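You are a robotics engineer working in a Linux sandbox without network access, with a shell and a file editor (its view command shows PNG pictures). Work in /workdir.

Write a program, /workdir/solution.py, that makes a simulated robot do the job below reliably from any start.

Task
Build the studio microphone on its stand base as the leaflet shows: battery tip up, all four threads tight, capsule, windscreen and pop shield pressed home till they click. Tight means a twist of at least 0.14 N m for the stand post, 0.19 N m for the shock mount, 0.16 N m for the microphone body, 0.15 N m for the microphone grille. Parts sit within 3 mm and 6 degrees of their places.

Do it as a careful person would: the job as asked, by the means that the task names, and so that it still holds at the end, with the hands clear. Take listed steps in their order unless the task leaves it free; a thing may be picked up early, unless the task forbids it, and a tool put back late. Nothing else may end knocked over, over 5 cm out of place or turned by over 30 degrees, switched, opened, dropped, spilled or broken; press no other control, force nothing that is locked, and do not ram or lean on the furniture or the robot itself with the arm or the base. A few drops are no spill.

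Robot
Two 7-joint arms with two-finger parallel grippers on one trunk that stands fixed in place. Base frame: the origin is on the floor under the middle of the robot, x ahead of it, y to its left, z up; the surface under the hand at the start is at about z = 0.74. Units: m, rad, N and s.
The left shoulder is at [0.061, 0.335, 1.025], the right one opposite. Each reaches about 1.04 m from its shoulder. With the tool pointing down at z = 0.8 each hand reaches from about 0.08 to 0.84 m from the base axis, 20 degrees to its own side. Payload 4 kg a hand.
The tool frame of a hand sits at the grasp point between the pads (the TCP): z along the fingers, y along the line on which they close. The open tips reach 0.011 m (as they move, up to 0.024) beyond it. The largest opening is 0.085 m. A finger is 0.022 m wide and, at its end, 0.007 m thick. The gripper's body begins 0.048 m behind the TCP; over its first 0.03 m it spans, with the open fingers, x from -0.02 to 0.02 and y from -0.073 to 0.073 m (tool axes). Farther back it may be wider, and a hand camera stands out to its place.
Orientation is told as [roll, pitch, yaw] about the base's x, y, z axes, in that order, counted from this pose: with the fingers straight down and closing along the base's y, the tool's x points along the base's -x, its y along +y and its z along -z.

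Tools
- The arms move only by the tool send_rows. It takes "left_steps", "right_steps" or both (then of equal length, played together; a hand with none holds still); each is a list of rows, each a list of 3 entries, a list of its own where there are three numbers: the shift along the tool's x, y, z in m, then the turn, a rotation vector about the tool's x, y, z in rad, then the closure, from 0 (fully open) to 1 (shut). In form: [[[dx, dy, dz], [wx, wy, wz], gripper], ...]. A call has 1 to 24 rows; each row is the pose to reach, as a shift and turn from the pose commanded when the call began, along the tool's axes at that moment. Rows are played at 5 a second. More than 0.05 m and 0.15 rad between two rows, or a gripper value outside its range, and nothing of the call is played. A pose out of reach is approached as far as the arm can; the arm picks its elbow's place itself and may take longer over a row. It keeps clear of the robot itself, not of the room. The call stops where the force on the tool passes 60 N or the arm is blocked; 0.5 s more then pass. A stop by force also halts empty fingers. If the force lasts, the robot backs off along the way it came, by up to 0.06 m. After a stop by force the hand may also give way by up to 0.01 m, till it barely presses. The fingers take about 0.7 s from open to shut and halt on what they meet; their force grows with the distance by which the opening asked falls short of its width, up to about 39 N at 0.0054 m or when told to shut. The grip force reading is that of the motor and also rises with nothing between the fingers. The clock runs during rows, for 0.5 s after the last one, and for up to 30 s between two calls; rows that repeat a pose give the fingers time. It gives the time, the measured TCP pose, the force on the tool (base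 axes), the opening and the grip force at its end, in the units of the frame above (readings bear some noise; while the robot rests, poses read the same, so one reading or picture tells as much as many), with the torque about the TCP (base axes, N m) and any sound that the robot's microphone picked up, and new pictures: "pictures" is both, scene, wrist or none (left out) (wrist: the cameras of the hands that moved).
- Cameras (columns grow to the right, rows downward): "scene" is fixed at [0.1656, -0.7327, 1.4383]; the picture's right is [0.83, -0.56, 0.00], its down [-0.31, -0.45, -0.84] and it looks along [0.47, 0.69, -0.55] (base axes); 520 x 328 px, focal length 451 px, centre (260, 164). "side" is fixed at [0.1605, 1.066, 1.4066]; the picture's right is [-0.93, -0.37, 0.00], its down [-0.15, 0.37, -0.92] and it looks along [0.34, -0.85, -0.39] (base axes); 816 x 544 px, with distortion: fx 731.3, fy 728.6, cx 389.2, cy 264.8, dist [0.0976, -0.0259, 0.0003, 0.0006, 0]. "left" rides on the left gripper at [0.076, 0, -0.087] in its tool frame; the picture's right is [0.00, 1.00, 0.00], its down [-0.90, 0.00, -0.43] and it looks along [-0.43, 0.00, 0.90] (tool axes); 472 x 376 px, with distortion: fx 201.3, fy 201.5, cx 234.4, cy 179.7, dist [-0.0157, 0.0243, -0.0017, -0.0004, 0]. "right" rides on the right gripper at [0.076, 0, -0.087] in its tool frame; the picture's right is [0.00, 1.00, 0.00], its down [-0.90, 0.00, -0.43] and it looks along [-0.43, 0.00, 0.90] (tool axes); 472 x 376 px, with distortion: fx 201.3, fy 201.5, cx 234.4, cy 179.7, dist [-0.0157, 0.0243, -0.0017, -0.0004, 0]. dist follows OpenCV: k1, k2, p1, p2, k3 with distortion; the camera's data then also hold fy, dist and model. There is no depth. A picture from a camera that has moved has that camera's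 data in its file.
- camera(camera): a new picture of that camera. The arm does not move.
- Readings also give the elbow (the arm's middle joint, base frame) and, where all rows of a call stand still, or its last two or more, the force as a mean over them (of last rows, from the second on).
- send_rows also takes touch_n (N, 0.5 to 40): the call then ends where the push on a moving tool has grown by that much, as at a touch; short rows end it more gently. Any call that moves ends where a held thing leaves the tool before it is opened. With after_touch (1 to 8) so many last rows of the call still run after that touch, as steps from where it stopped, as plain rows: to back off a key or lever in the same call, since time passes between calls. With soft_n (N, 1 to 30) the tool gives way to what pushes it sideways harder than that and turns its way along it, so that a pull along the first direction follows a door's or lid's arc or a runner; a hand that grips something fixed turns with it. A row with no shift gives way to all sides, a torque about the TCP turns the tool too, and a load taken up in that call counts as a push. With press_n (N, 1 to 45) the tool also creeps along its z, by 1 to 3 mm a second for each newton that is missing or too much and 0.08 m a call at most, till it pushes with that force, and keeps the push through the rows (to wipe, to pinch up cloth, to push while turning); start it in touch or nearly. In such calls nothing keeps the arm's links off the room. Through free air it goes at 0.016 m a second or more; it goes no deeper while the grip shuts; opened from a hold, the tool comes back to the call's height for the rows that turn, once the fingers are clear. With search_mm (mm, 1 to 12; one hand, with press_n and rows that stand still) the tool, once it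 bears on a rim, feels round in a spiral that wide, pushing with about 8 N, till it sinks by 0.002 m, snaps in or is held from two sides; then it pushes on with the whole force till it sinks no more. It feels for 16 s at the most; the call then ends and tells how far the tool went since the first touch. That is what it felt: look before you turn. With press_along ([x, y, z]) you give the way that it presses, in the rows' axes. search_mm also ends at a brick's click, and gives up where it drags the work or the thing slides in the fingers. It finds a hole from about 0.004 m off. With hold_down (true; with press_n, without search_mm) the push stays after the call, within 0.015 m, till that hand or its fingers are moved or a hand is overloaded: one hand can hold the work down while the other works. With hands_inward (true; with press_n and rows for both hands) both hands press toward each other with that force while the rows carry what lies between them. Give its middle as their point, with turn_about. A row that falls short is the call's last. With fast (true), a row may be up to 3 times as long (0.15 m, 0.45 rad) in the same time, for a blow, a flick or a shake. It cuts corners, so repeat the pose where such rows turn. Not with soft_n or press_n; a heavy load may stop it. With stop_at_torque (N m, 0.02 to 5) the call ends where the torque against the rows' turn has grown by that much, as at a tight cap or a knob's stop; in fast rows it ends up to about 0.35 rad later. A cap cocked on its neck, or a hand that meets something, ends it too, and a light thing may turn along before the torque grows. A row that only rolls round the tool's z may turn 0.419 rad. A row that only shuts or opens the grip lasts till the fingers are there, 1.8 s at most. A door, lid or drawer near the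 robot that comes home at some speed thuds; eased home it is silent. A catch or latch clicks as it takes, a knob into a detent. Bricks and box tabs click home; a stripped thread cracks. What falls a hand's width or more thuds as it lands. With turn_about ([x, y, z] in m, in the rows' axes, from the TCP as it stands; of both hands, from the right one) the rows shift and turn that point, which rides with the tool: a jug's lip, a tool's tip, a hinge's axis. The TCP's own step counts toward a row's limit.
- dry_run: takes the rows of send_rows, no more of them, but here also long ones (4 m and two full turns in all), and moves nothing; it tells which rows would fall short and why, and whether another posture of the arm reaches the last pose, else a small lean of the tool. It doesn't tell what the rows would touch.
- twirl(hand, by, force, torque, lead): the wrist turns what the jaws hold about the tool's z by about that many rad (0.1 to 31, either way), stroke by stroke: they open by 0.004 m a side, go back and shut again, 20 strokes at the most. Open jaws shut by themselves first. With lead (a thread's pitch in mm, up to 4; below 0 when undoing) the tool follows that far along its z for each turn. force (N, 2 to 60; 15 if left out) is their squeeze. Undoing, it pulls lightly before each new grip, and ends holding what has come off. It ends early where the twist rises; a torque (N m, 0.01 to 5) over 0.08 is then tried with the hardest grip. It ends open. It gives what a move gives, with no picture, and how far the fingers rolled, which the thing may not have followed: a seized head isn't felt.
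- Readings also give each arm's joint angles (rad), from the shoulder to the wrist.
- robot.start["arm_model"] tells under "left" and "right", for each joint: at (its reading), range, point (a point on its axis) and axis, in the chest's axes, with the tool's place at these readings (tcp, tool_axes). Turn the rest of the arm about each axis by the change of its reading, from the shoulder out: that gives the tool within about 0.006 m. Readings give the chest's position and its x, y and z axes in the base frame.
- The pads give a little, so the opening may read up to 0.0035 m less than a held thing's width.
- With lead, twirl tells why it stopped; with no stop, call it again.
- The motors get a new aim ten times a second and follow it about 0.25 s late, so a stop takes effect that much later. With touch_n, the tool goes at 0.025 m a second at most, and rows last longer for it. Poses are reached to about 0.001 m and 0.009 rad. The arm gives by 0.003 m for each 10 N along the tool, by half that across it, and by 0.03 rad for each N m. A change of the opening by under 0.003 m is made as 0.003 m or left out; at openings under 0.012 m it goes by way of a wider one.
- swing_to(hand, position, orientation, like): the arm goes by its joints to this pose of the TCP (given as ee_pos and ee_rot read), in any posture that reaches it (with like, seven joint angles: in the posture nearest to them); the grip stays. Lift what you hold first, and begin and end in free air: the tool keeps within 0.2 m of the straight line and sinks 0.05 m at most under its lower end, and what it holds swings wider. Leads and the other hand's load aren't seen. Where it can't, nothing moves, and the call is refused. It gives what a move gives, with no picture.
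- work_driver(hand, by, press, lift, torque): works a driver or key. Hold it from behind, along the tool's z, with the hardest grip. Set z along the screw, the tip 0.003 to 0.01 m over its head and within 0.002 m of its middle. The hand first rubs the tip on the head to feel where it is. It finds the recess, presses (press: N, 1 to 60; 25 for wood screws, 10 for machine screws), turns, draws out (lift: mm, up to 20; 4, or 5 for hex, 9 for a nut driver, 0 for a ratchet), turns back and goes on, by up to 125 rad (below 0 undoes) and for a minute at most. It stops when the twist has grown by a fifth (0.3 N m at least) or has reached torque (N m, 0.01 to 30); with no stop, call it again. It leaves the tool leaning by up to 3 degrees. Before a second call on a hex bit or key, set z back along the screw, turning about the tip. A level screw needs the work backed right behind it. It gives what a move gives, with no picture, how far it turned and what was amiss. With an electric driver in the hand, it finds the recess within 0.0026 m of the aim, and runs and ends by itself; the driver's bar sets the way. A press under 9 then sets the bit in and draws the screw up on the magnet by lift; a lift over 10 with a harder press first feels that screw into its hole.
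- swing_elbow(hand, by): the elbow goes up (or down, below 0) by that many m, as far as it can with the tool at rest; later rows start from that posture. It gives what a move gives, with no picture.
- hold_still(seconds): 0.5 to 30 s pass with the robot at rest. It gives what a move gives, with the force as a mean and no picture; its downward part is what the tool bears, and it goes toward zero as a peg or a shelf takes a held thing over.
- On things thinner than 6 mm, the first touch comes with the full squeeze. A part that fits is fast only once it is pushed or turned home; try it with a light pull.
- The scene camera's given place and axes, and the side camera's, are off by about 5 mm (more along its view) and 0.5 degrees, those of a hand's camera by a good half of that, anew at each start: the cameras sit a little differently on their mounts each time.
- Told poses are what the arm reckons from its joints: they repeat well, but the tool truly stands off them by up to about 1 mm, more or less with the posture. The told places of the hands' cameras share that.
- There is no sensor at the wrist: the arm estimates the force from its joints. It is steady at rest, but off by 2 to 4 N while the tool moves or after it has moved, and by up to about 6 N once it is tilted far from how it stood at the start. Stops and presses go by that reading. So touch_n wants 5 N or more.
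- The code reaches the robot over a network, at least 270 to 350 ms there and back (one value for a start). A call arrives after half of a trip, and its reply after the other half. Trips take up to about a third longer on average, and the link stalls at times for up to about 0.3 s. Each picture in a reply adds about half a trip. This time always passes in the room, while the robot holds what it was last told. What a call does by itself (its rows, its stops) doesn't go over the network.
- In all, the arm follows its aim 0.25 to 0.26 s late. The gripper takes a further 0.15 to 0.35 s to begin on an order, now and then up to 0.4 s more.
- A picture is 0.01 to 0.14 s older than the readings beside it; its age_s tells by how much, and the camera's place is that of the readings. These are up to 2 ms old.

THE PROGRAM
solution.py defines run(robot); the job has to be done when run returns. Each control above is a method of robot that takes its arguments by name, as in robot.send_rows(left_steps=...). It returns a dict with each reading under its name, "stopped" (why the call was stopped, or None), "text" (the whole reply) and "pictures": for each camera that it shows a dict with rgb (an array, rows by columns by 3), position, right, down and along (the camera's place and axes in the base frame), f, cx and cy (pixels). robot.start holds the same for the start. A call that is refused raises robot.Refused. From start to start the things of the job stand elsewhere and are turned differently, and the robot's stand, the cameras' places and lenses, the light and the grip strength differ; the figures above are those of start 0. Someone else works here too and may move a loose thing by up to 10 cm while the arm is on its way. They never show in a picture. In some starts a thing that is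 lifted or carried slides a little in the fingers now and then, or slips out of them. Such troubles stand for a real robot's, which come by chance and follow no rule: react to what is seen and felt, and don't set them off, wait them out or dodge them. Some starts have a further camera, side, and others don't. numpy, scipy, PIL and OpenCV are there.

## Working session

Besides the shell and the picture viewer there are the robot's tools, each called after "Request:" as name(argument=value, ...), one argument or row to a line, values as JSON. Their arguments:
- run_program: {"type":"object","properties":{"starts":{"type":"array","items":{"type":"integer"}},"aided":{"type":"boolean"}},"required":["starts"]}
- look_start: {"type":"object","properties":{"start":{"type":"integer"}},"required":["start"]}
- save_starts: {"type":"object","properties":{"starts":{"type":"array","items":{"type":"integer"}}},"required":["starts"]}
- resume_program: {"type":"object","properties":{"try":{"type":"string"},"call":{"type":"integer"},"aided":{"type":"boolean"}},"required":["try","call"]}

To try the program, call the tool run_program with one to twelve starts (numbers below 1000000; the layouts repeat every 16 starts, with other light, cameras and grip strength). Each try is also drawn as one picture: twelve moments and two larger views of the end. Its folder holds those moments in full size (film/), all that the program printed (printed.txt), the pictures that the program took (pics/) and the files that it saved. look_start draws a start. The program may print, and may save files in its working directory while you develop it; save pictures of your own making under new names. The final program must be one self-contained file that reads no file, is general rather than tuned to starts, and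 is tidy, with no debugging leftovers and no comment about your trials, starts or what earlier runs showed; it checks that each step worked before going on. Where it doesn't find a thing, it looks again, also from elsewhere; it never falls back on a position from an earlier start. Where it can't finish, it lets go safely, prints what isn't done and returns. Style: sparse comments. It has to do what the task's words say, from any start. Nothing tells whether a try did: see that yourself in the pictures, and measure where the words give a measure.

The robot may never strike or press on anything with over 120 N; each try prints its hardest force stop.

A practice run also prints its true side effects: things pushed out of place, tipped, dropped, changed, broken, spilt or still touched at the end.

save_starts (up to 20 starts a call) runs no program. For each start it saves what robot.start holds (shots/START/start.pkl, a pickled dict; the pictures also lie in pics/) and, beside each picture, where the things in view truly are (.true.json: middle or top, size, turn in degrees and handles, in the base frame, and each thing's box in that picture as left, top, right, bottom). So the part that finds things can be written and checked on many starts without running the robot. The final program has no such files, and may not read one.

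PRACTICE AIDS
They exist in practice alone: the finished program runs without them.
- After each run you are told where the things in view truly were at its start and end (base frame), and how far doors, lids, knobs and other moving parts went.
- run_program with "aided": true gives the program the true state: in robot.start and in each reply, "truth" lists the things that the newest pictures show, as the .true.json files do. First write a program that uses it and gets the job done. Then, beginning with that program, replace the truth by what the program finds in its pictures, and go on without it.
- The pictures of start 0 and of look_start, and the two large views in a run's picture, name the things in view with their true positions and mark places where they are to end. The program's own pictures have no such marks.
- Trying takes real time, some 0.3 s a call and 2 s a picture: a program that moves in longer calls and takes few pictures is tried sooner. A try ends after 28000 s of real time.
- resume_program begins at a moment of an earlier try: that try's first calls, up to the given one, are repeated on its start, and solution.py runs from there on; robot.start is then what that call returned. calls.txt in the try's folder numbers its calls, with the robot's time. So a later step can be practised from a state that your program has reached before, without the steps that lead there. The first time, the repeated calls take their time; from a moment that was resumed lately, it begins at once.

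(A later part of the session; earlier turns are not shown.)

```bash
cd /workdir; cat src/7_job.py
```

```text
# ---------------------------------------------------------------- the job

# Two rounds of looks for each hand: x, y toward its own side, pitch, and yaw toward its own side.
SURVEYS = (((0.45, 0.26, 0, 15), (0.47, 0.02, 0, 0), (0.62, 0.08, -12, 0), (0.62, 0.30, -12, 20)),
           ((0.62, 0.45, -5, 40), (0.44, 0.40, 16, 40), (0.44, 0.12, 20, 10), (0.54, 0.12, 0, 90)))
SURVEY_HEIGHT = 1.02
SEARCH_ORDER = ("pop shield", "base", "windscreen", "shock mount", "body", "grille", "capsule",
                "battery", "post")
FLAT = [0.006, 0.006, 0, 0, 0, 0.1]
TIGHT = 0.32
SLOT_GUESSES = np.array([(0, 0, 0), (-4, 0, 0), (4, 0, 0), (0, 4, 0), (0, -4, 0), (-8, 0, 0), (8, 0, 0)]) / 1000
PROBES = sorted(grid(*[np.arange(-3, 4) * 0.0017] * 2, [0]), key=norm)[:29]


class Job:
    def __init__(self, robot):
        self.robot, self.scene = robot, Scene()
        self.arms = {hand: Arm(robot, hand) for hand in SIDES}

    # ------------------------------------------------------------ moving

    def travel(self, arm, p, R):
        for other in self.arms.values():
            if other is not arm:
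                self.park(other)
        self.drive(arm, p, R)

    def drive(self, arm, p, R):
        arm.mend_posture()
        for _ in range(4):
            if not arm.play(*plan_route(self.scene, arm, p, R)) and LOAD_SHIFTED not in arm.stopped:
                raise Trouble(f"the {arm.hand} arm was stopped on its way: {arm.stopped}")
            arm.mend_posture()
            if norm(p - arm.p) < 0.012 and norm(R - arm.R).max() < 0.05:
                return
        raise Trouble(f"the {arm.hand} arm did not get there")

    def park(self, arm):
        p = np.array([0.54, 0.6 * arm.side, 1.1])
        if norm(p - arm.p) > 0.03:
            self.drive(arm, p, turn(UP * 1.3 * arm.side) @ TOOL_DOWN)

    # ------------------------------------------------------------ seeing

    def look(self, arm):
        view = View(self.robot.camera(camera=arm.hand)["pictures"][arm.hand], arm.correction, arm.gap)
        if self.scene.mat:
            view.classify(self.scene.mat)
        return view

    def look_around(self, poses):
        views = []
        for arm in self.arms.values():
            for x, y, pitch, yaw in poses:
                R = Rotation.from_euler("yz", [pitch, yaw * arm.side], degrees=True).as_matrix()
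                with suppress(NoWay):
                    self.travel(arm, np.array([x, y * arm.side, SURVEY_HEIGHT]), R @ TOOL_DOWN)
                    views.append(self.look(arm))
        return views

    def survey(self):
        """Look over the desk for the parts whose places are not known."""
        scene, views = self.scene, []
        for poses in SURVEYS:
            lost = [scene.parts[name] for name in SEARCH_ORDER
                    if name in scene.parts and scene.parts[name].p is None]
            if not lost:
                return
            views += self.look_around(poses)
            if not scene.mat:
                scene.find_mat(views)
                for view in views:
                    view.classify(scene.mat)
            for part in lost:
                part.p, part.R = Fit(scene, part, views).find()

    def review(self, views, target):
        """Bring the target and its neighbours up to date; those that have gone are lost. Views
        that the newest one does not bear out are dropped."""
        scene, around = self.scene, target.middle
        if target.name == "pop shield":
            holder = scene.holder
            holder.p, _ = Fit(scene, holder, views).adjust(holder.p, holder.R, [0.004, 0.004, 0, 0, 0, 0])
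        pose, newest = Fit(scene, target, views).find(), Fit(scene, target, views[-1:])
        if len(views) > 1 and (pose[0] is None or newest.quality(*pose) < 2 * SURE):
            del views[:-1]
            pose = newest.find()
        target.p, target.R = pose
        for part in scene.things(target):
            if part.grip and part.round and norm(part.middle - around) < 0.2:
                fit = Fit(scene, part, views)
                if fit.in_sight():
                    pose = fit.adjust(part.p, part.R, FLAT, part.middle)
                    if fit.quality(*pose) < SURE:
                        pose = fit.find()
                    part.p, part.R = pose

    def calibrate(self, arm):
        """Find how the camera sits on its mount from how the base seems to move between views."""
        base, views = self.scene.base, []
        for roll, height, x, y in ((-2.1, 0.2, 0, 0), (-2.1, 0.1, 0, 0.06), (0, 0.1, -0.06, 0),
                                   (0, 0.2, 0, 0), (2.1, 0.2, 0, 0), (2.1, 0.1, 0, -0.06)):
            R = arm.upright(base.p, roll)
            self.travel(arm, base.p + R @ [x, y, -height], R)
            views.append(self.look(arm))
        prior = np.eye(6, 8) / np.array([0.003, 0.003, 0.004, 0.006, 0.006, 0.006])[:, None]
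        for _ in range(3):
            rows, misses = [prior], [-prior[:, :6] @ arm.correction]
            for view in views:
                fit = Fit(self.scene, base, [view])
                p, base.R = fit.adjust(base.p, base.R, [0.006, 0.006, 0.006, 0, 0, 0.1])
                if fit.quality(p, base.R) < 2 * SURE or norm(p - base.p) > 0.025:
                    base.p = None
                    raise Trouble("the base is not where it was")
                ray = p + DISC_TOP * UP - view.p
                weight = (np.eye(3) - 0.8 * np.outer(unit(ray), unit(ray))) / 0.0002
                rows.append(weight @ np.c_[-view.R, -np.cross(view.R.T, ray).T, np.eye(3, 2)])
                misses.append(weight @ (p - base.p))
            change = np.linalg.lstsq(np.concatenate(rows), np.concatenate(misses), rcond=None)[0]
            arm.correction = arm.correction + change[:6]
            base.p = base.p + [*change[6:], 0]
            for view in views:
                view.aim(arm.correction)
        arm.calibrated = True

    def locate_base(self, arm):
        """Place the base by two views from opposite sides, whose errors cancel."""
        base, views = self.scene.base, []
        rolls = [arm.upright(base.p, roll) for roll in (-np.pi / 2, np.pi / 2)]
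        for R in sorted(rolls, key=lambda R: norm(R - arm.R).sum()):
            self.travel(arm, base.p + UP * (base.length + 0.06), R)
            views.append(self.look(arm))
        fit = Fit(self.scene, base, views)
        pose = fit.adjust(base.p, base.R, FLAT)
        if fit.quality(*pose) < 2 * SURE or base.moved_by(*pose) > 0.008:
            base.p, base.R = fit.find()
            raise Trouble("the base is not where it was")
        base.p, base.R = pose

    def check_hold(self, arm):
        """Before a part goes in: see that the base has stayed. The grip hardly feels the soft
        windscreen, so that is looked for as well."""
        part, base, views = arm.load.part, self.scene.base, [self.look(arm)]
        fit = Fit(self.scene, base, views)
        pose = fit.adjust(base.p, base.R, FLAT)
        if fit.quality(*pose) < SURE or base.moved_by(*pose) > 0.006:
            pose = fit.find()
            if pose[0] is not None:
                base.p, base.R = pose
            raise Trouble("the base is not where it was")
        if part.name == "windscreen":
            fit = Fit(self.scene, part, views)
            if fit.quality(*fit.adjust(part.p, part.R, [0.001, 0.001, 0.004, 0, 0, 0])) < SURE:
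                arm.load = part.p = None
                raise Slipped("the windscreen slipped out of the fingers")

    # ------------------------------------------------------------ handling

    def approach(self, part, failed):
        """Bring a hand before the part, with a grasp planned on looks from nearby and from there."""
        views = []
        for _ in range(14):
            self.survey()
            if part.p is None:
                raise Trouble(f"the {part.name} was not found")
            grasp = plan_grasp(self.scene, self.arms, part, failed)
            if grasp is None:
                part.p = None
                raise Trouble(f"the {part.name} is out of the hands' reach")
            arm = grasp.arm
            there = norm(grasp.before - arm.p) < 0.03 and norm(grasp.R - arm.R).max() < 0.4
            try:
                self.travel(arm, *((grasp.before, grasp.R) if views else plan_side_view(self.scene, grasp)))
            except NoWay:
                failed.append(grasp)
                continue
            if there and len(views) == 2:
                return grasp
            views = views[-1:] + [self.look(arm)]
            self.review(views, part)
            if part.p is None:
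                views = []
        raise Trouble(f"the {part.name} could not be made out")

    def close_on(self, grasp):
        arm = grasp.arm
        arm.grip(grasp.width - 0.005 if grasp.part.name == "windscreen" else 0)
        if not -min(0.008, grasp.width / 2) < arm.gap - grasp.width < 0.004:
            raise Trouble(f"the fingers did not close on the {grasp.part.name}")

    def reach(self, grasp, p, R):
        """Put the open fingers round the part."""
        arm = grasp.arm
        arm.grip(grasp.opening)
        arm.settle_at(p - STAND_OFF * R[:, 2], R)
        arm.move(p, R, 0.005, touch_n=10)
        if norm(p - arm.p) > 0.004:
            raise Trouble(f"the hand met something near the {grasp.part.name}")

    def pick(self, grasp):
        arm, part = grasp.arm, grasp.part
        self.reach(grasp, grasp.p, grasp.R)
        self.close_on(grasp)
        if grasp.use == FIT and part.round:
            arm.grip(grasp.width + 0.008)
            arm.move(grasp.p, rolled(grasp.R, np.pi / 2))
            self.close_on(grasp)
            part.p, part.R = np.r_[arm.p[:2], part.p[2]], np.eye(3)
        grasp.fix(arm.p, arm.R)
        arm.load = grasp
        if not arm.move(arm.p + 0.03 * UP, stride=0.01):
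            raise Trouble(f"the {part.name} did not come up")

    def let_go(self, arm, opening):
        """Open the fingers and draw them back."""
        arm.load = None
        arm.grip(min(opening, WIDEST))
        arm.move(arm.p - STAND_OFF * arm.R[:, 2])
        arm.grip(WIDEST)

    def set_down(self, grasp):
        arm, part, holder = grasp.arm, grasp.part, self.scene.holder
        if part.name == "pop shield":
            place = holder.p, holder.R
            self.feel_in(arm, *grasp.holding(*place), holder.length)
        else:
            place = plan_place(self.scene, self.arms, grasp)
            if place is None:
                raise Trouble(f"there is no room for the {part.name}")
            p, R = grasp.holding(*place)
            self.travel(arm, p + 0.025 * UP, R)
            arm.move(p - 0.009 * UP, R, 0.003, touch_n=14 if part is self.scene.base else 5)
        part.p, part.R = place
        self.let_go(arm, grasp.width + 0.02)

    def put_anywhere(self, arm):
        """Lower the load straight down till it bears, and let go."""
        part = arm.load.part
        arm.move(arm.p - (arm.p[2] - DESK) * UP, stride=0.005, touch_n=6)
        arm.load = part.p = None

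    def empty_hands(self):
        """After a step that went wrong: set down what is held, and draw the hands back."""
        for arm in self.arms.values():
            if arm.load:
                self.attempt(self.set_down, arm.load)
            if arm.load:
                self.attempt(self.put_anywhere, arm)
            if arm.closure > 0:
                self.attempt(self.let_go, arm, arm.gap + 0.012)

    def fetch(self, part):
        """Take the part in the grasp that fits it, standing it up first if need be; the base is
        only set down in its working place."""
        failed = []
        for _ in range(10):
            grasp = self.approach(part, failed)
            try:
                self.pick(grasp)
                if grasp.use == FIT:
                    return grasp
                self.set_down(grasp)
                failed.clear()
                if part is self.scene.base:
                    return grasp
            except Trouble as trouble:
                print(trouble)
                failed.append(grasp)
                self.empty_hands()
        raise Trouble(f"the {part.name} could not be taken")

    # ------------------------------------------------------------ fitting

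    def probe(self, arm, p, R, over, inside):
        """Lower the load till the tool is about at p, trying nearby if it lands on a rim. A load
        that has slid in the fingers stops early even in its hole, so depths are also compared."""
        self.travel(arm, p + UP * (over + 0.016), R)
        offsets, heights = list(PROBES), []
        while offsets and len(heights) < 2 * len(PROBES):
            offset = offsets.pop(0)
            arm.settle_at(np.r_[p[:2], arm.p[2]] + offset, R)
            arm.move(p + offset - 0.004 * UP, R, 0.002, touch_n=5)
            height = arm.p[2] - p[2]
            if height < inside or (heights and height < heights[-1][0] - 0.003):
                return
            if heights and height > heights[-1][0] + 0.003:
                offsets.insert(0, heights[-1][1])
            heights.append((height, offset))
            arm.move(arm.p + 0.008 * UP, R)
        raise Trouble(f"the {arm.load.part.name} did not go in")

    def feel_in(self, arm, p, R, over):
        """Lower the pop shield till the tool is about at p, and let the tool feel for the slot
        if the tang lands on its rim. False if it does not sink near there."""
        self.travel(arm, p + UP * (over + 0.016), R)
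        arm.settle_at(p + UP * (over + 0.016), R)
        arm.move(p - 0.004 * UP, R, 0.002, touch_n=5)
        if arm.p[2] - p[2] > SEATS["pop shield"].inside:
            arm.press(9, 0.4, search_mm=6)
        return norm(arm.p[:2] - p[:2]) < 0.0075 and arm.p[2] - p[2] < over - 0.003

    def present(self, grasp, over):
        """Bring the part near its seat; returns the tool's pose that will seat it."""
        arm, part = grasp.arm, grasp.part
        p, R = grasp.holding(*self.scene.seat(part))
        if part.round:
            Rs = rolled(grasp.R, np.linspace(-np.pi, np.pi, 13))
            strain = arm.solve(np.tile(p, (13, 1)), Rs)[1]
            R = frame(-UP, Rs[np.argmin(strain + 0.1 * norm(Rs - grasp.R).max(axis=1))][:, 0])
        self.travel(arm, p + UP * (over + 0.016) + 0.05 * self.scene.base.R[:, 0], R)
        self.check_hold(arm)
        arm.heard = ""
        return p, R

    def screw(self, arm, part):
        """Turn the part till it is tight; False if it never gets so."""
        for _ in range(3):
            arm.read(self.robot.twirl(hand=arm.hand, by=4 * np.pi, force=15, torque=TIGHT,
                                      lead=SEATS[part.name].pitch))
            if arm.stopped:
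                break
        return "twist" in arm.stopped

    def push_home(self, arm, part):
        """Feel for the part's top with the fingertips, and press on it if it has yet to click.
        Returns how far the top then is above its place."""
        seat, R = SEATS[part.name], frame(-UP, arm.R[:, 0])
        top = self.scene.base.p + UP * (seat.bottom + part.length + tip_reach(seat.feeler))
        arm.grip(seat.feeler)
        arm.move(np.r_[top[:2], arm.p[2]], R)
        for share in (0.7, 1, 0):
            arm.move(top - 0.007 * UP, R, 0.004, touch_n=6)
            excess = arm.p[2] - top[2]
            if not share * seat.push or "snap" in arm.heard or not -0.005 < excess < 0.012:
                break
            arm.press(share * seat.push, 2)
            arm.move(arm.p + 0.01 * UP, R)
        arm.move(top + 0.04 * UP, R)
        arm.grip(WIDEST)
        return excess

    def take_off(self, grasp):
        """Lift a part that sits badly off its seat again."""
        arm, part, pitch = grasp.arm, grasp.part, SEATS[grasp.part.name].pitch
        if pitch:
            arm.read(self.robot.twirl(hand=arm.hand, by=-8 * np.pi, force=30, lead=-pitch))
        self.close_on(grasp)
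        if arm.move(arm.p + 0.06 * UP, stride=0.004, touch_n=9):
            arm.load = grasp
            grasp.follow()

    def fit(self, grasp):
        """Put a round part on the microphone, and screw or press it home."""
        arm, part, scene, seat = grasp.arm, grasp.part, self.scene, SEATS[grasp.part.name]
        over, grasp.opening = scene.base.length - seat.bottom, grasp.width + 0.016
        p, R = self.present(grasp, over)
        try:
            self.probe(arm, p, R, over, seat.inside)
        except Slipped as slip:
            print(slip)
        held, arm.load = bool(arm.load), None
        part.p, part.R = scene.seat(part)
        for _ in range(3):
            tight = held and seat.pitch and self.screw(arm, part)
            self.let_go(arm, grasp.width + 0.008)
            excess = self.push_home(arm, part)
            if excess < -0.005:
                part.p = None
                raise Trouble(f"the {part.name} did not stay on")
            if excess < 0.002 and (tight or not seat.pitch) and ("snap" in arm.heard or not seat.push):
                return
            print(f"the {part.name} is not home yet")
            self.reach(grasp, p + excess * UP, R)
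            self.close_on(grasp)
            held = True
        self.take_off(grasp)
        raise Trouble(f"the {part.name} would not go home")

    def plug_in(self, grasp):
        """Put the pop shield's tang in its socket, and press till it clicks."""
        arm, part, seat = grasp.arm, grasp.part, SEATS[grasp.part.name]
        over = seat.joint - seat.bottom
        p, R = self.present(grasp, over)
        with suppress(Slipped):
            for offset in SLOT_GUESSES @ self.scene.base.R.T:
                if self.feel_in(arm, p + offset, R, over):
                    arm.press(seat.push, 2)
                if "snap" in arm.heard:
                    break
                arm.move(arm.p + UP * (over + 0.006), R, 0.004, touch_n=12)
        if "snap" not in arm.heard:
            raise Trouble("the pop shield did not click home")
        part.p, part.R = self.scene.seat(part)
        self.let_go(arm, grasp.width + 0.012)

    def advance(self):
        """Do the next step."""
        scene, base = self.scene, self.scene.base
        self.survey()
        if base not in scene.fitted or base.p is None or not scene.stands(base):
            self.fetch(base)
            scene.fitted += [base] * (base not in scene.fitted)
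        for arm in self.arms.values():
            if not arm.calibrated:
                self.calibrate(arm)
        self.locate_base(self.arms[FITTER])
        part = scene.parts[self.remaining()[0]]
        (self.fit if part.round else self.plug_in)(self.fetch(part))
        scene.join(part)

    def remaining(self):
        done = [part.name for part in self.scene.fitted]
        return [name for name in SEATS if name not in done]

    def attempt(self, action, *arguments):
        try:
            action(*arguments)
        except (Trouble, self.robot.Refused) as trouble:
            print(trouble)
            return False
        return True


def run(robot):
    job, setbacks = Job(robot), 0
    while job.remaining() and setbacks < 6:
        if job.attempt(job.advance):
            setbacks = 0
        else:
            setbacks += 1
            job.empty_hands()
    for arm in job.arms.values():
        job.attempt(job.park, arm)
    if job.remaining():
        print("Not fitted:", ", ".join(job.remaining()))
```

```bash
cd /workdir; cat dev/hook.py dev/sl.py dev/mock.py dev/mk.sh dev/ed.py
```

```text
# ================= dev hooks
import pickle, time, traceback, os
FULL={'base':'stand base','post':'stand post','shock mount':'shock mount','body':'microphone body','battery':'microphone battery','capsule':'microphone capsule','grille':'microphone grille','windscreen':'foam windscreen','pop shield':'pop shield'}
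LOG=open('log.txt','a'); TRUTH={}; ST={'n':0,'t':0}
_print=print
def log(*a):
    with np.printoptions(precision=3,suppress=True,linewidth=200): _print('%3d %4.0f'%(ST['n'],ST['t']),*a,file=LOG,flush=True)
def print(*a): log('PRINT',*a); _print(*[str(x)[:150] for x in a])
def mm(v): return '('+' '.join('%.1f'%(x*1e3) for x in np.ravel(v))+')'
class Spy:
    def __init__(s,r): s.r=r; s.start=r.start; s.Refused=r.Refused
    def __getattr__(s,name):
        def call(**kw):
            ST['n']+=1; o=getattr(s.r,name)(**kw); ST['t']=o.get('time_s',ST['t'])
            if name=='camera':
                TRUTH.clear()
                for t in o.get('truth') or []: TRUTH[t['name']]=t
                ST['truth']=dict(TRUTH)
            extra=[l[:130] for l in o['text'].split('\n') if not l.startswith(('left_','right_','chest','time_s')) and 'joints allow' not in l and 'as much as was asked' not in l]
            if name=='twirl': log('    twirl %.1f'%o['fingers rolled'],o['stopped'],o.get('right_ft_torque'),[l for l in extra if l.startswith('heard')])
            elif extra and name not in('camera','swing_elbow'): log('   ',name,extra)
            return o
        return call
def err(part,p=None,R=None):
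    t=TRUTH.get(FULL[part.name]); p=part.p if p is None else p; R=part.R if R is None else R
    if p is None: return 'LOST'+(' true %s tilt %d'%(t['centre'],t['tilt']) if t else '')
    L=.036 if part.name=='base' else part.length; m=p+R[:,2]*L/2; tilt=np.degrees(angle_between(R[:,2],UP))
    s='at %s tilt %.0f'%(mm(m),tilt)
    if t:
        s+=' err %s dtilt %.0f'%(mm(m-t['centre']),tilt-t['tilt'])
        if part.name=='base': s+=' dyaw %.1f'%((np.degrees(np.arctan2(R[1,0],R[0,0]))-t['yaw']+90+180)%360-180)
    return s
def after(cls,name,fn):
    old=getattr(cls,name)
    def new(s,*a,**k):
        r=old(s,*a,**k); fn(s,r,*a,**k); return r
    setattr(cls,name,new)
def before(cls,name,fn):
    old=getattr(cls,name)
    def new(s,*a,**k):
        fn(s,*a,**k); return old(s,*a,**k)
    setattr(cls,name,new)
def _look(s,v,arm):
    pickle.dump(dict(n=ST['n'],hand=arm.hand,gap=arm.gap,corr=arm.correction,truth=ST.get('truth'),mat=s.scene.mat and (s.scene.mat.p,s.scene.mat.R),parts={n:(t.p,t.R) for n,t in s.scene.parts.items()},load=arm.load and arm.load.part.name),open('looks.pkl','ab'))
after(Job,'look',_look)
before(Job,'look_around',lambda s,*a,**k:log('survey for:',[n for n,t in s.scene.parts.items() if t.p is None]))
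def _rev(s,r,v,t):
    q=Fit(s.scene,t,v).quality(t.p,t.R) if t.p is not None else 0
    log('review',len(v),t.name,err(t),'q %.1f'%q,[n for n,o in s.scene.parts.items() if o.p is None and o is not t] or '')
after(Job,'review',_rev)
after(Job,'calibrate',lambda s,r,a:log('calib',a.hand,mm(a.correction),err(s.scene.base)))
after(Job,'locate_base',lambda s,r,*a,**k:log('tower',err(s.scene.base)))
after(Job,'check_hold',lambda s,r,a:log('hold',err(a.load.part).split('err')[-1]))
after(Job,'feel_in',lambda s,r,a,p,*k:log('feel_in',r,mm((a.p-p)@s.scene.base.R)))
after(Job,'push_home',lambda s,r,*a:log('felt',mm(r)))
before(Job,'pick',lambda s,g:log('pick',g.part.name,g.arm.hand[0],'FSLX'[g.use],'a%.0f lean %.0f m%.0f cost %.1f'%(np.degrees(angle_between(-g.R[:,2],g.part.axis)),np.degrees(angle_between(-g.R[:,2],UP)),(g.opening-g.width)*500,getattr(g,'total',0))))
after(Job,'close_on',lambda s,r,g:(abs(g.arm.gap-g.width)>.0012 or norm(g.arm.force)>6) and log('    gap %.1f F'%(g.arm.gap*1e3),g.arm.force))
def _drive(s,r,arm,p,R):
    q=arm.solve(arm.p[None],arm.R[None])[0][0]
    if abs(q[6]-arm.q[6])>.5: log('    posture',arm.hand,arm.q,'model',q)
after(Job,'drive',_drive)
def _move(s,r,p,R=None,stride=0,**k):
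    if 'touch_n' in k and not r: log('    touch at %+.1f F'%((s.p-p)[2]*1e3),s.force)
after(Arm,'move',_move)
after(Arm,'press',lambda s,r,f,*a,**k:log('    press',f,mm(s.p),s.force))
after(Job,'set_down',lambda s,r,g:log('set',g.part.name,mm(g.part.p)))
def _save(s):
    st=dict(scene=s.scene,arms={h:{k:v for k,v in vars(a).items() if k!='robot'} for h,a in s.arms.items()})
    class P(pickle.Pickler):
        def reducer_override(p,o):
            if type(o).__name__ in('Scene','Thing','Piece','Mat'): return (str,(type(o).__name__,)) if False else (dict,((('__cls',type(o).__name__),),),None,None,iter(vars(o).items()))
            return NotImplemented
    P(open('state%03d.pkl'%ST['n'],'wb')).dump(st); log('== step',s.remaining()[0])
before(Job,'advance',_save)
def _revive(o,memo):
    if isinstance(o,dict) and '__cls' in o:
        if id(o) not in memo:
            memo[id(o)]=x=object.__new__(globals()[o['__cls']])
            for k,v in o.items():
                if k!='__cls': setattr(x,k,_revive(v,memo))
        return memo[id(o)]
    if isinstance(o,dict): return {k:_revive(v,memo) for k,v in o.items()}
    if isinstance(o,list): return [_revive(v,memo) for v in o]
    return o
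_run=run
def run(robot):
    t0=time.time(); robot=Spy(robot)
    try:
        if RESUME:
            raw=pickle.load(open(RESUME,'rb')); st=_revive(raw,{}); ST['n']=int(RESUME[-7:-4])
            def init(s,r):
                s.robot=r; s.scene=st['scene']; s.arms={}
                for n,t in s.scene.parts.items():
                    if n!='base': t.grip=GRIPS[n]; t.shape(SHAPES[n])
                for h in SIDES: s.arms[h]=a=object.__new__(Arm); vars(a).update(st['arms'][h]); a.robot=r; a.calibrated=a.correction.any()
            Job.__init__=init
        _run(robot)
    except Exception:
        log(traceback.format_exc()); _print(traceback.format_exc()[-600:])
    log('end real %.0f cpu %.0f'%(time.time()-t0,time.process_time()))
"""loads the src parts as one module"""
import glob,types,sys
sys.path.insert(0,'/workdir/dev')
src=''.join(open(f).read() for f in sorted(glob.glob('/workdir/src/[0-9]*.py')))
if open('/workdir/dev/_sol.py').read()!=src: open('/workdir/dev/_sol.py','w').write(src)
from _sol import *
import _sol as S
import vlib, json, pickle, time
from PIL import Image
FULL={'base':'stand base','post':'stand post','shock mount':'shock mount','body':'microphone body','battery':'microphone battery','capsule':'microphone capsule','grille':'microphone grille','windscreen':'foam windscreen','pop shield':'pop shield'}
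def picfiles(d): return [f for f in sorted(glob.glob(f'{d}/pics/*.png')) if '/000' not in f and ('left' in f or 'right' in f)]
def mkview(f,gap=.085,c=np.zeros(6)):
    p=vlib.load(f); v=View(p,c,gap); v.file=f
    K=np.array([[v.focal[0],0,v.centre[0]],[0,v.focal[1],v.centre[1]],[0,0,1]]); v.rgb=cv2.undistort(p['rgb'],K,np.array(p['dist'])); return v
def views(s): return [mkview(f) for f in picfiles(f'/workdir/surv/{s}')]
PAL=np.array([(255,0,255),(200,160,100),(70,120,120),(230,230,200),(90,90,90),(0,0,0),(120,0,0),(170,190,255),(200,200,60),(255,200,0),(255,255,255),(0,160,0),(130,100,200),(255,80,0),(0,255,255)],np.uint8)
def crop(v,t,p=None,R=None,sc=4,w=40,lines=True):
    p=t.p if p is None else p; R=t.R if R is None else R
    c=v.project(p+R[:,2]*t.length/2); M=np.array([[sc,0,sc*(w-c[0])],[0,sc,sc*(w-c[1])]],float)
    im=cv2.warpAffine(v.rgb,M,(2*w*sc,2*w*sc),flags=cv2.INTER_CUBIC)
    uv=(v.project(placed(t.corners,p,R))-c+w)*sc
    for i in range(len(t.pieces)*lines):
        cv2.polylines(im,[cv2.convexHull(np.clip(uv[t.cuts[i]:t.cuts[i+1]]*16,-1e5,1e5).astype(np.int32))],True,(0,255,255),1,cv2.LINE_AA,4)
    return im
def sheet(ims,cols,out='/tmp/m.png'):
    h=max(i.shape[0] for i in ims);w=max(i.shape[1] for i in ims); W=np.zeros((h*((len(ims)+cols-1)//cols),w*cols,3),np.uint8)
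    for k,i in enumerate(ims): W[k//cols*h:k//cols*h+i.shape[0],k%cols*w:k%cols*w+i.shape[1]]=i
    Image.fromarray(W).save(out)
def looks(run):
    d=glob.glob(f'/workdir/runs/{run}*')[0] if '/' not in run else run; out={}; f=open(d+'/looks.pkl','rb')
    while True:
        try: l=pickle.load(f)
        except EOFError: break
        out[l['n']]=l
    F=sorted(picfiles(d),key=lambda f:int(f.split('/')[-1].split('_')[0]))[-len(out):]
    for l,f in zip(out.values(),F): l['file']=f; assert l['hand'] in f
    return out
def scene_of(l):
    sc=Scene(); m=object.__new__(Mat); m.p,m.R=l['mat']; m.leaflet_normal=np.array([-np.cos(LEAFLET_LEAN),0,np.sin(LEAFLET_LEAN)]); sc.mat=m
    for name,(place,pieces) in FIXTURES.items():
        f=Thing(name,pieces); f.p,f.R=m.p+m.R@place,m.R; sc.fixtures.append(f); sc.holder=f
    for n in SHAPES:
        if n in l['parts']: sc.parts[n].p,sc.parts[n].R=l['parts'][n]
        else: sc.join(sc.parts[n])
    if l['n']>60: sc.fitted.append(sc.base)
    return sc
def view_of(l,sc=None,c=None):
    v=mkview(l['file'],l['gap'],l['corr'] if c is None else c)
    if sc: v.classify(sc.mat)
    return v
def cls(v):
    im=PAL[v.odds[...,:-1].argmax(2)]; im[~v.seen]//=3; return im
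def outline(v,things,im=None):
    im=(v.rgb if im is None else im).copy()
    for t in things:
        uv=v.project(placed(t.corners,t.p,t.R))
        for i in range(len(t.pieces)): cv2.polylines(im,[cv2.convexHull(np.clip(uv[t.cuts[i]:t.cuts[i+1]]*16,-1e5,1e5).astype(np.int32))],True,(0,255,255),1,cv2.LINE_AA,4)
    return im
def state(run,n=-1):
    d=glob.glob(f'/workdir/runs/{run}')[0]; f=sorted(glob.glob(d+'/state*.pkl'))[n] if n<0 else d+'/state%03d.pkl'%n
    def rv(o,memo):
        if isinstance(o,dict) and '__cls' in o:
            if id(o) not in memo:
                memo[id(o)]=x=object.__new__(getattr(S,o['__cls']))
                for k,v in o.items():
                    if k!='__cls': setattr(x,k,rv(v,memo))
            return memo[id(o)]
        if isinstance(o,dict): return {k:rv(v,memo) for k,v in o.items()}
        if isinstance(o,list): return [rv(v,memo) for v in o]
        return o
    raw=pickle.load(open(f,'rb')); st=rv(raw,{}); arms={}
    for h in SIDES: arms[h]=a=object.__new__(Arm); vars(a).update(st['arms'][h])
    return st['scene'],arms
def topview(sc,out='/tmp/m.png',hands=()):
    im=np.full((700,1000,3),230,np.uint8); P=lambda p:np.int32(np.c_[500-p[...,1].ravel()*1000,900-p[...,0].ravel()*1000])
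    cv2.polylines(im,[P(placed(np.array([[0,-.275,0],[0,.275,0],[.4,.275,0],[.4,-.275,0.]]),sc.mat.p,sc.mat.R))],True,(0,120,120))
    cv2.polylines(im,[P(placed(np.array([[.25,-.215,0],[.25,.215,0]]),sc.mat.p,sc.mat.R))],True,(0,0,0))
    for t in sc.things():
        c=placed(t.corners,t.p,t.R)
        for i in range(len(t.pieces)): cv2.polylines(im,[cv2.convexHull(P(c[t.cuts[i]:t.cuts[i+1]]))],True,(200,0,0))
    for sp in hands:
        for s,c in zip(sp,P(sp[:,:3])): cv2.circle(im,tuple(c),int(s[3]*1000)+1,(0,0,255))
    Image.fromarray(im).save(out)
"""kinematic mock: python3 dev/mock.py first last [slip_prob] [n_moved] ; ideal label pictures"""
from sl import *
import copy, traceback, builtins, os
class Refused(Exception): pass
def mat_of(s):
    f=f'/workdir/dev/mat{s}.pkl'
    if not os.path.exists(f): m=REALMAT(views(s)); pickle.dump((m.p,m.R),open(f,'wb'))
    m=object.__new__(REALMAT); m.p,m.R=pickle.load(open(f,'rb')); m.leaflet_normal=np.array([-np.cos(LEAFLET_LEAN),0,np.sin(LEAFLET_LEAN)]); return m
REALMAT=S.Mat
class Mock:
    Refused=Refused
    def __init__(s,seed,slip=0,moved=0):
        s.rng=np.random.default_rng(seed); L=seed%16; s.slip=slip; s.notes=[]; s.n=0
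        s.start=pickle.load(open(f'/workdir/shots/{L}/start.pkl','rb')); mat=mat_of(L); S.Mat=lambda v:mat
        s.sc=sc=Scene(); sc.find_mat(None); s.arms={h:Arm(s,h) for h in SIDES}; s.held={}; s.snapped=set()
        for n,(p,R) in pickle.load(open(f'/workdir/dev/fit{L}.pkl','rb')).items(): sc.parts[n].p,sc.parts[n].R=p,R
        sh=sc.parts['pop shield']; sh.p,sh.R=sc.holder.p,sc.holder.R
        for t in sc.parts.values():
            if t is not sh: s.rest(t)
        for n in s.rng.choice([n for n in SHAPES if n!='pop shield'],moved,replace=False): s.throw(sc.parts[n],.1,False)
    def note(s,*a):
        t=' '.join(map(str,a))
        if not s.notes or s.notes[-1].split(':',1)[1][:13]!=t[:13]: s.notes.append('%d:%s'%(s.n,t))
    def rest(s,t):
        R=t.R; m=t.middle
        if t.round: R=frame(R[:,2],UP+[.01,.003,0])
        st=R[:,np.abs(R[2]).argmax()]; R=turn(swing(st*np.sign(st[2]),UP))@R
        t.R=R; t.p=Fit(s.sc,t,[]).settle(m-R[:,2]*t.length/2,R) if 0 else Fit.settle(types.SimpleNamespace(thing=t,scene=s.sc),m-R[:,2]*t.length/2,R)
    def throw(s,t,far,tumble):
        m0,R0=t.middle,t.R
        for k in range(400):
            R=R0
            if tumble and t.name!='base': R=frame(heading(s.rng.uniform(0,7)),-UP) if s.rng.random()<.75 or not t.round else [np.eye(3),TOOL_DOWN][s.rng.integers(2)]
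            t.R=R; t.p=m0+heading(s.rng.uniform(0,7))*far*(1+k/100)*s.rng.random()**.5-R[:,2]*t.length/2; s.rest(t)
            sk=placed(t.skin,t.p,t.R); loc=s.sc.mat.local(sk)
            if s.sc.clearance(np.pad(sk,((0,0),(0,1))),t)>.001 and loc[:,0].min()>DESK_EDGE and np.abs(loc[:,1]).max()<.4 and (np.ptp(s.sc.height(sk,t))==0): return
    def reply(s,stopped=None,text=''):
        o={'stopped':stopped,'text':text}
        for h,a in s.arms.items():
            o.update({h+'_ee_pos':a.p,h+'_ee_rot':Rotation.from_matrix(a.R@TOOL_DOWN).as_euler('xyz'),h+'_joint angles':a.q,h+'_finger_gap':a.gap,h+'_ft_force':np.zeros(3),h+'_ft_torque':np.zeros(3)})
        return o
    def at_seat(s,t):
        if t.name=='base' or s.sc.base not in s.sc.fitted: return None
        for p in [s.sc.seat(t)[0]]+[s.sc.holder.p]*(not t.round):
            if norm((t.p-p)[:2])<.004 and t.axis[2]>.99: return t.p[2]-p[2]
    def bump(s,a):
        t=s.held.get(a.hand,[None])[0]; sp=placed_spheres(hand_spheres(a.gap),a.p,a.R); out=[('hand-desk',s.sc.headroom(sp)),('hand-wall',(s.sc.from_walls(sp[:,:3])-sp[:,3]).min()+.004)]
        out+=[('hand-'+o.name,(o.distance(sp[:,:3])-sp[:,3]).min()) for o in s.sc.things(t)]
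        if t:
            sk=placed(t.skin,t.p,t.R); d=s.at_seat(t); out+=[(t.name+'-desk',(sk[:,2]-s.sc.mat.height(sk)).min()+.0003)]
            out+=[('seat',d)] if d is not None else [(t.name+'-'+o.name,o.distance(sk).min()) for o in s.sc.things(t)]
        return min(out,key=lambda o:o[1])
    def goto(s,a,p,R):
        a.p,a.R=p,R
        if a.hand in s.held: t,o,A=s.held[a.hand]; t.p,t.R=p+R@o,R@A
    def release(s,a):
        t=s.held.pop(a.hand)[0]; d=s.at_seat(t)
        if d is not None and d<.01:
            if t.round or norm(t.p-s.sc.holder.p)>.02: t.p,t.R=s.sc.seat(t); s.sc.join(t)
            else: t.p,t.R=s.sc.holder.p,s.sc.holder.R
        else:
            z=t.middle[2]; s.rest(t)
            if z-t.middle[2]>.012: s.note('dropped',t.name); s.throw(t,.05,True)
            if t.name=='base' and t not in s.sc.fitted: s.sc.fitted.append(t)
    def fingers(s,a,want):
        if want>a.gap+1e-4:
            if a.hand in s.held: s.release(a)
        elif a.hand in s.held: return
        elif want<a.gap-1e-3:
            for t in s.sc.parts.values():
                for w in(.05,None):
                    w=w or np.ptp(y); loc=grid(np.linspace(-.011,.011,5),np.arange(-a.gap/2,a.gap/2,.0005),tip_reach(w)-np.array([0,.004,.01,.02,.03])); y=loc[t.distance(placed(loc,a.p,a.R))<0,1]
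                    if len(y)<2: break
                if len(y)>1 and np.ptp(y)>want:
                    t.p=t.p+-a.R[:,1]*(y.max()+y.min())/2; s.held[a.hand]=t,(t.p-a.p)@a.R,a.R.T@t.R; a.gap=np.ptp(y); return
        a.gap=want
    def send_rows(s,touch_n=None,press_n=None,search_mm=None,press_along=None,**kw):
        s.n+=1; (k,rows),=kw.items(); a=s.arms[k[:-6]]; p0,R0=a.p,a.R; assert 0<len(rows)<=24; ls,lt=np.zeros(3),np.eye(3); stop=None; text=''
        if press_n:
            t=s.held.get(a.hand,[None])[0]
            if search_mm and t:
                for p in(s.sc.seat(t)[0],s.sc.holder.p):
                    if norm((p-t.p)[:2])<.006: s.goto(a,a.p+p-t.p,a.R)
            return s.reply(None,'heard: snap'*(press_n>12))
        for sh,tu,g in rows:
            if norm(np.array(sh)-ls)>.05 or Rotation.from_matrix(lt.T@turn(tu)).magnitude()>.15: raise Refused('row too long')
            ls,lt=np.array(sh),turn(tu); p,R=p0+R0@sh,R0@turn(tu); s.fingers(a,WIDEST*(1-g)); pa=a.p; d0=s.bump(a)[1] if touch_n else 0
            for f in np.linspace(0,1,int(norm(p-pa)/.001)+2)[1:] if touch_n else [1]:
                s.goto(a,pa+f*(p-pa),R); w,d=s.bump(a)
                if touch_n and d<min(0,d0)-.0003: stop='touch'; break
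                if d<-.003: s.note('HIT',w,'%.0f'%(d*1e3),'in','>'.join(f.name for f in traceback.extract_stack() if f.filename.endswith('_sol.py') and f.name not in('run','attempt','advance','play','drive')))
            if stop: break
            if a.hand in s.held and not touch_n and s.rng.random()<s.slip*norm(p-pa):
                t=s.held.pop(a.hand)[0]; s.throw(t,.08,True); a.gap=0; stop='left the tool'; break
        q,st=a.solve(a.p[None],a.R[None]); a.q=q[0]
        if st[0]>1.7: s.note('STRAIN %.1f'%st[0])
        return s.reply(stop,text)
    def twirl(s,hand,**kw):
        s.n+=1; a=s.arms[hand]; s.fingers(a,min(a.gap+.02,WIDEST)); return s.reply('twist')
    def swing_to(s,hand,like,**kw): s.arms[hand].q=np.array(like); return s.reply()
    def swing_elbow(s,hand,by): a=s.arms[hand]; a.q=a.solve(a.p[None],a.R[None])[0][0]; return s.reply()
    def camera(s,camera):
        s.n+=1; a=s.arms[camera]; C=a.R@frame(CAMERA_ALONG,[0,1,0]); pic=dict(position=a.p+a.R@CAMERA_PLACE,right=C[:,0],down=C[:,1],along=C[:,2],f=201.3,cx=234.4,cy=179.7,rgb=np.zeros((376,472,3),np.uint8),truth=copy.deepcopy([(t.pieces,t.p,t.R) for t in s.sc.things()],{id(t.pieces):t.pieces for t in s.sc.things()}))
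        return {'pictures':{camera:pic}}
_vi=View.__init__
def vinit(v,pic,c,gap): _vi(v,pic,c,gap); v.truth=pic.get('truth')
def classify(v,mat):
    pix=grid(np.arange(v.size[1]),np.arange(v.size[0]))[:,::-1]; v.ground=mat.backdrop(v.p,np.c_[(pix-v.centre)/v.focal,np.ones(len(pix))]@v.R.T).reshape(v.seen.shape)
    lab=v.ground.copy(); keep=v.p,v.R; v.p,v.R=v.told_p,v.told_R
    for pieces,p,R in sorted(v.truth,key=lambda t:-norm(t[1]-v.p)):
        (w,l),=v.paint(Thing('',pieces),p[None],R[None]); lab[w][l>0]=l[l>0]-1
    v.p,v.R=keep; T=np.eye(MIRROR+1)*.6+.01; T[np.ix_(METALS,METALS)]+=.05; T[[GREY,BLACK],[BLACK,GREY]]=.25; T[[WOOD,TEAL],MIRROR]=.45; T[[*METALS,GREY,BLACK,MESH],MIRROR]=.25; T[MIRROR,[WOOD,TEAL,STEEL]]=.2; T[[STEEL,MESH],[MESH,STEEL]]=.2
    v.odds=np.log(T+.02).astype(np.float32)[lab]
View.__init__=vinit; View.classify=classify
def one(seed,slip=0,moved=0):
    cv2.setNumThreads(1); t0=time.process_time(); r=Mock(seed,slip,moved); S.print=lambda *a:r.note(*[str(x).replace('the ','').replace(' out of fingers','') for x in a])
    class J(Job):
        def __init__(j,robot): Job.__init__(j,robot); r.job=j
    S.Job=J
    try: S.run(r)
    except Exception: r.note(traceback.format_exc()[-400:])
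    ok=len(r.sc.fitted)==9
    if not ok: pickle.dump((r.sc,r.job.scene),open(f'/tmp/mock{seed}.pkl','wb'))
    return '%d %s %dc %.0fs %s'%(seed,'ok' if ok else 'FAIL',r.n,time.process_time()-t0,'; '.join(r.notes)[:500])
if __name__=='__main__':
    import multiprocessing as mp, functools
    a=[float(x) for x in sys.argv[1:]]+[0,0]
    with mp.Pool(2,maxtasksperchild=1) as P:
        for l in P.imap(functools.partial(one,slip=a[2],moved=int(a[3])),range(int(a[0]),int(a[1])+1)): print(l,flush=True)
#!/bin/bash
# mk.sh [clean | state.pkl]
cd /workdir; cat src/[0-9]*.py > solution.py
if [ "$1" != clean ]; then echo -e "\nRESUME='$1'" >> solution.py; cat dev/hook.py >> solution.py; [ -f dev/extra.py ] && cat dev/extra.py >> solution.py; fi
python3 -m py_compile solution.py && wc -l solution.py
import os; os.chdir('/workdir')
def sub(f,a,b):
    f=[g for g in __import__('glob').glob(f'/workdir/src/{f}*.py')][0] if isinstance(f,int) else f
    s=open(f).read(); assert s.count(a)==1,(f,s.count(a),a); open(f,'w').write(s.replace(a,b,1))
def between(n,a,b,new):
    f=__import__('glob').glob(f'/workdir/src/{n}*.py')[0]; s=open(f).read(); i=s.index(a); j=s.index(b,i) if b else len(s)
    open(f,'w').write(s[:i]+new+s[j:])
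```

```bash
cd /workdir; sed -i "s|    if not ok: pickle.dump((r.sc,r.job.scene)|    S.Mat=REALMAT\n    if not ok: pickle.dump((r.sc,r.job.scene)|" dev/mock.py; export OMP_NUM_THREADS=1 OPENBLAS_NUM_THREADS=1; (nohup python3 dev/mock.py 4 30 0.3 3 > /tmp/mock1.txt 2>&1 &); ls runs | tail -14; grep -n -B8 -A6 "PRINT" runs/027_start10/log.txt | cut -c1-200 | head -120
```

```text
026_start4
026_start6
027_start0
027_start10
027_start11
027_start12
027_start13
027_start14
027_start15
027_start18
027_start21
027_start23
027_start4
027_start6
71-296 1014     touch at +6.7 F [-0.2 -1.5  2.6]
72-298 1018 felt (-0.3)
73-298 1018 == step capsule
74-303 1031 tower at (328.0 -43.0 758.0) tilt 0 err (-1.0 -0.0 0.0) dtilt 0 dyaw -0.5
75-307 1044 review 1 capsule at (591.3 -317.6 753.2) tilt 90 err (-0.7 -0.6 0.2) dtilt 0 q 2.6 
76-309 1048 review 2 capsule at (591.3 -317.6 753.2) tilt 90 err (-0.7 -0.6 0.2) dtilt 0 q 2.9 
77-310 1051 pick capsule l S a62 lean 31 m12 cost 2.8
78-315 1060     touch at +8.8 F [-0.8 -0.4  1.9]
79:315 1060 PRINT the hand met something near the capsule
80-322 1077 review 1 capsule at (591.3 -316.9 753.2) tilt 90 err (-0.7 0.1 0.2) dtilt -0 q 2.9 
81-324 1080 review 2 capsule at (591.5 -316.9 753.2) tilt 90 err (-0.5 0.1 0.2) dtilt 0 q 2.8 
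82-325 1084 pick capsule l S a55 lean 38 m12 cost 3.1
83-330 1093     touch at +10.1 F [-0.5  0.4  1.4]
84:330 1093 PRINT the hand met something near the capsule
85-340 1122 review 1 capsule at (590.8 -315.4 753.2) tilt 90 err (-1.2 1.6 0.2) dtilt 0 q 2.7 
86-342 1126 review 2 capsule at (590.8 -316.4 753.2) tilt 90 err (-1.2 0.6 0.2) dtilt -0 q 2.9 
87-343 1129 pick capsule r S a68 lean 26 m12 cost 4.0
88-354 1159     touch at +10.7 F [ 2.  -2.8  2.1]
89-357 1164 set capsule (500.5 -17.9 752.0)
90-361 1177 review 1 capsule at (501.9 -15.2 769.0) tilt 0 err (-0.1 1.8 0.0) dtilt 0 q 2.5 
--
120-470 1509 tower at (328.0 -44.2 758.0) tilt 0 err (0.0 -0.2 0.0) dtilt 0 dyaw -0.3
121-473 1520 review 1 windscreen at (568.4 -178.6 779.5) tilt 0 err (-1.6 1.4 0.5) dtilt 0 q 3.7 
122-475 1524 review 2 windscreen at (569.4 -178.8 779.5) tilt 0 err (-0.6 1.2 0.5) dtilt 0 q 3.6 
123-476 1528 pick windscreen r F a0 lean 0 m12 cost 0.0
124-482 1538     gap 52.4 F [ 0.6 -1.7  0.8]
125-485 1546     gap 52.9 F [ 1.3 -2.2  1.9]
126-486 1547     send_rows ['stopped in row 4 (right hand): the held thing left the tool; the commanded pose is now the measured one']
127-489 1551     send_rows ['stopped in row 1 (right hand): the held thing left the tool; the commanded pose is now the measured one']
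128:491 1555 PRINT the windscreen slipped out of the fingers
129-494 1561 == step windscreen
130-494 1561 survey for: ['windscreen']
131-518 1618 tower at (328.0 -44.0 758.0) tilt 0 err (0.0 0.0 0.0) dtilt 0 dyaw 1.3
132-520 1623 review 1 windscreen at (566.0 -178.5 779.5) tilt 0 err (-2.0 0.5 0.5) dtilt 0 q 3.7 
133-522 1627 review 2 windscreen at (566.7 -178.7 779.5) tilt 0 err (-1.3 0.3 0.5) dtilt 0 q 3.6 
134-523 1631 pick windscreen r F a0 lean 0 m12 cost 0.0
```

```bash
cd /workdir; grep -n -B22 -A22 "PRINT" runs/027_start13/log.txt | cut -c1-200 | head -120
```

```text
137-509 1647     press 30 (405.2 -75.3 817.9) [-6.3 -9.6 30.6]
138-515 1658     touch at +33.4 F [-2.9 -4.2 -1.4]
139-516 1674     send_rows ['the right tool went since the first touch: [-0.0029, 0.002, -0.0101]', 'stopped in row 2 (right hand): it sank and bears again, or is held from two sides; the commanded po
140-516 1674     press 9 (404.5 -84.9 828.7) [-1.4 -3.4 -1.6]
141-516 1674 feel_in False (-2.5 -1.9 19.2)
142-522 1684     touch at +33.7 F [-3.1 -4.3 -0.7]
143-523 1694     send_rows ['the right tool went since the first touch: [-0.0056, -0.0018, -0.013]', 'stopped in row 2 (right hand): it sank and bears again, or is held from two sides; the commanded p
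144-523 1694     press 9 (404.4 -83.8 826.1) [-1.5 -4.2 -1. ]
145-523 1694 feel_in False (0.4 -5.6 16.6)
146-529 1704     touch at +33.5 F [-3.  -4.9 -0.9]
147-530 1710     send_rows ['the right tool went since the first touch: [0.0034, -0.0009, -0.0077]', 'stopped in row 2 (right hand): it sank and bears again, or is held from two sides; the commanded p
148-530 1710     press 9 (406.4 -84.7 831.4) [-3.5 -4.2 -4.4]
149-530 1710 feel_in False (1.9 4.0 21.9)
150-536 1720     touch at +33.5 F [-1.7 -4.2 -1. ]
151-537 1726     send_rows ['the right tool went since the first touch: [-0.0014, 0.0031, -0.0181]', 'stopped in row 2 (right hand): it sank and bears again, or is held from two sides; the commanded p
152-537 1726     press 9 (402.1 -72.7 820.8) [-2.4 -4.9 -2. ]
153-537 1726 feel_in True (-2.9 -0.5 11.3)
154-538 1729     press 30 (402.3 -72.6 820.5) [-4.  -8.5 28.3]
155-544 1739     touch at +33.5 F [-2.5 -4.  -1.6]
156-545 1746     send_rows ['the right tool went since the first touch: [-0.002, 0.0045, -0.0066]', 'stopped in row 2 (right hand): it sank and bears again, or is held from two sides; the commanded po
157-545 1746     press 9 (406.9 -85.4 832.2) [-3.5 -3.9 -1.7]
158-545 1746 feel_in False (-5.3 0.3 22.7)
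159:546 1749 PRINT the pop shield did not click home
160-551 1767     touch at +33.3 F [-1.  -2.5  1.6]
161-552 1774     send_rows ['the right tool went since the first touch: [-0.0033, 0.0021, -0.0071]', 'stopped in row 2 (right hand): it sank and bears again, or is held from two sides; the commanded p
162-552 1774     press 9 (634.9 133.2 827.3) [-1.1 -3.1  1.8]
163-552 1774 feel_in False (-3.2 -3.2 21.8)
164-555 1779 set pop shield (647.1 130.7 752.0)
165-555 1779 == step pop shield
166-560 1793 tower at (387.2 -23.8 758.0) tilt 0 err (1.2 1.2 0.0) dtilt 0 dyaw 1.6
167-563 1804 review 1 pop shield at (645.6 129.6 861.0) tilt 1 err (8.6 -4.4 -0.0) dtilt -3 q 1.7 
168-565 1808 review 2 pop shield at (640.1 133.4 860.9) tilt 3 err (3.1 -0.6 -0.1) dtilt -1 q 1.5 
169-566 1811 pick pop shield r F a45 lean 48 m12 cost 1.3
170-577 1838 hold  (0.2 0.3 -1.9) dtilt -1
171-582 1848     touch at +20.4 F [-1.7 -4.1 -0.5]
172-583 1853     send_rows ['the right tool went since the first touch: [-0.0018, -0.0006, -0.0165]', 'stopped in row 2 (right hand): it sank and bears again, or is held from two sides; the commanded 
173-583 1853     press 9 (404.6 -83.6 808.5) [-3.5 -3.7  0.9]
174-583 1853 feel_in True (0.2 -2.1 -0.2)
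175-584 1856     send_rows ['heard: snap']
176-584 1856     press 30 (404.6 -83.5 806.9) [-4.3 -8.6 31.3]
177-590 1873 end real 1195 cpu 124
```

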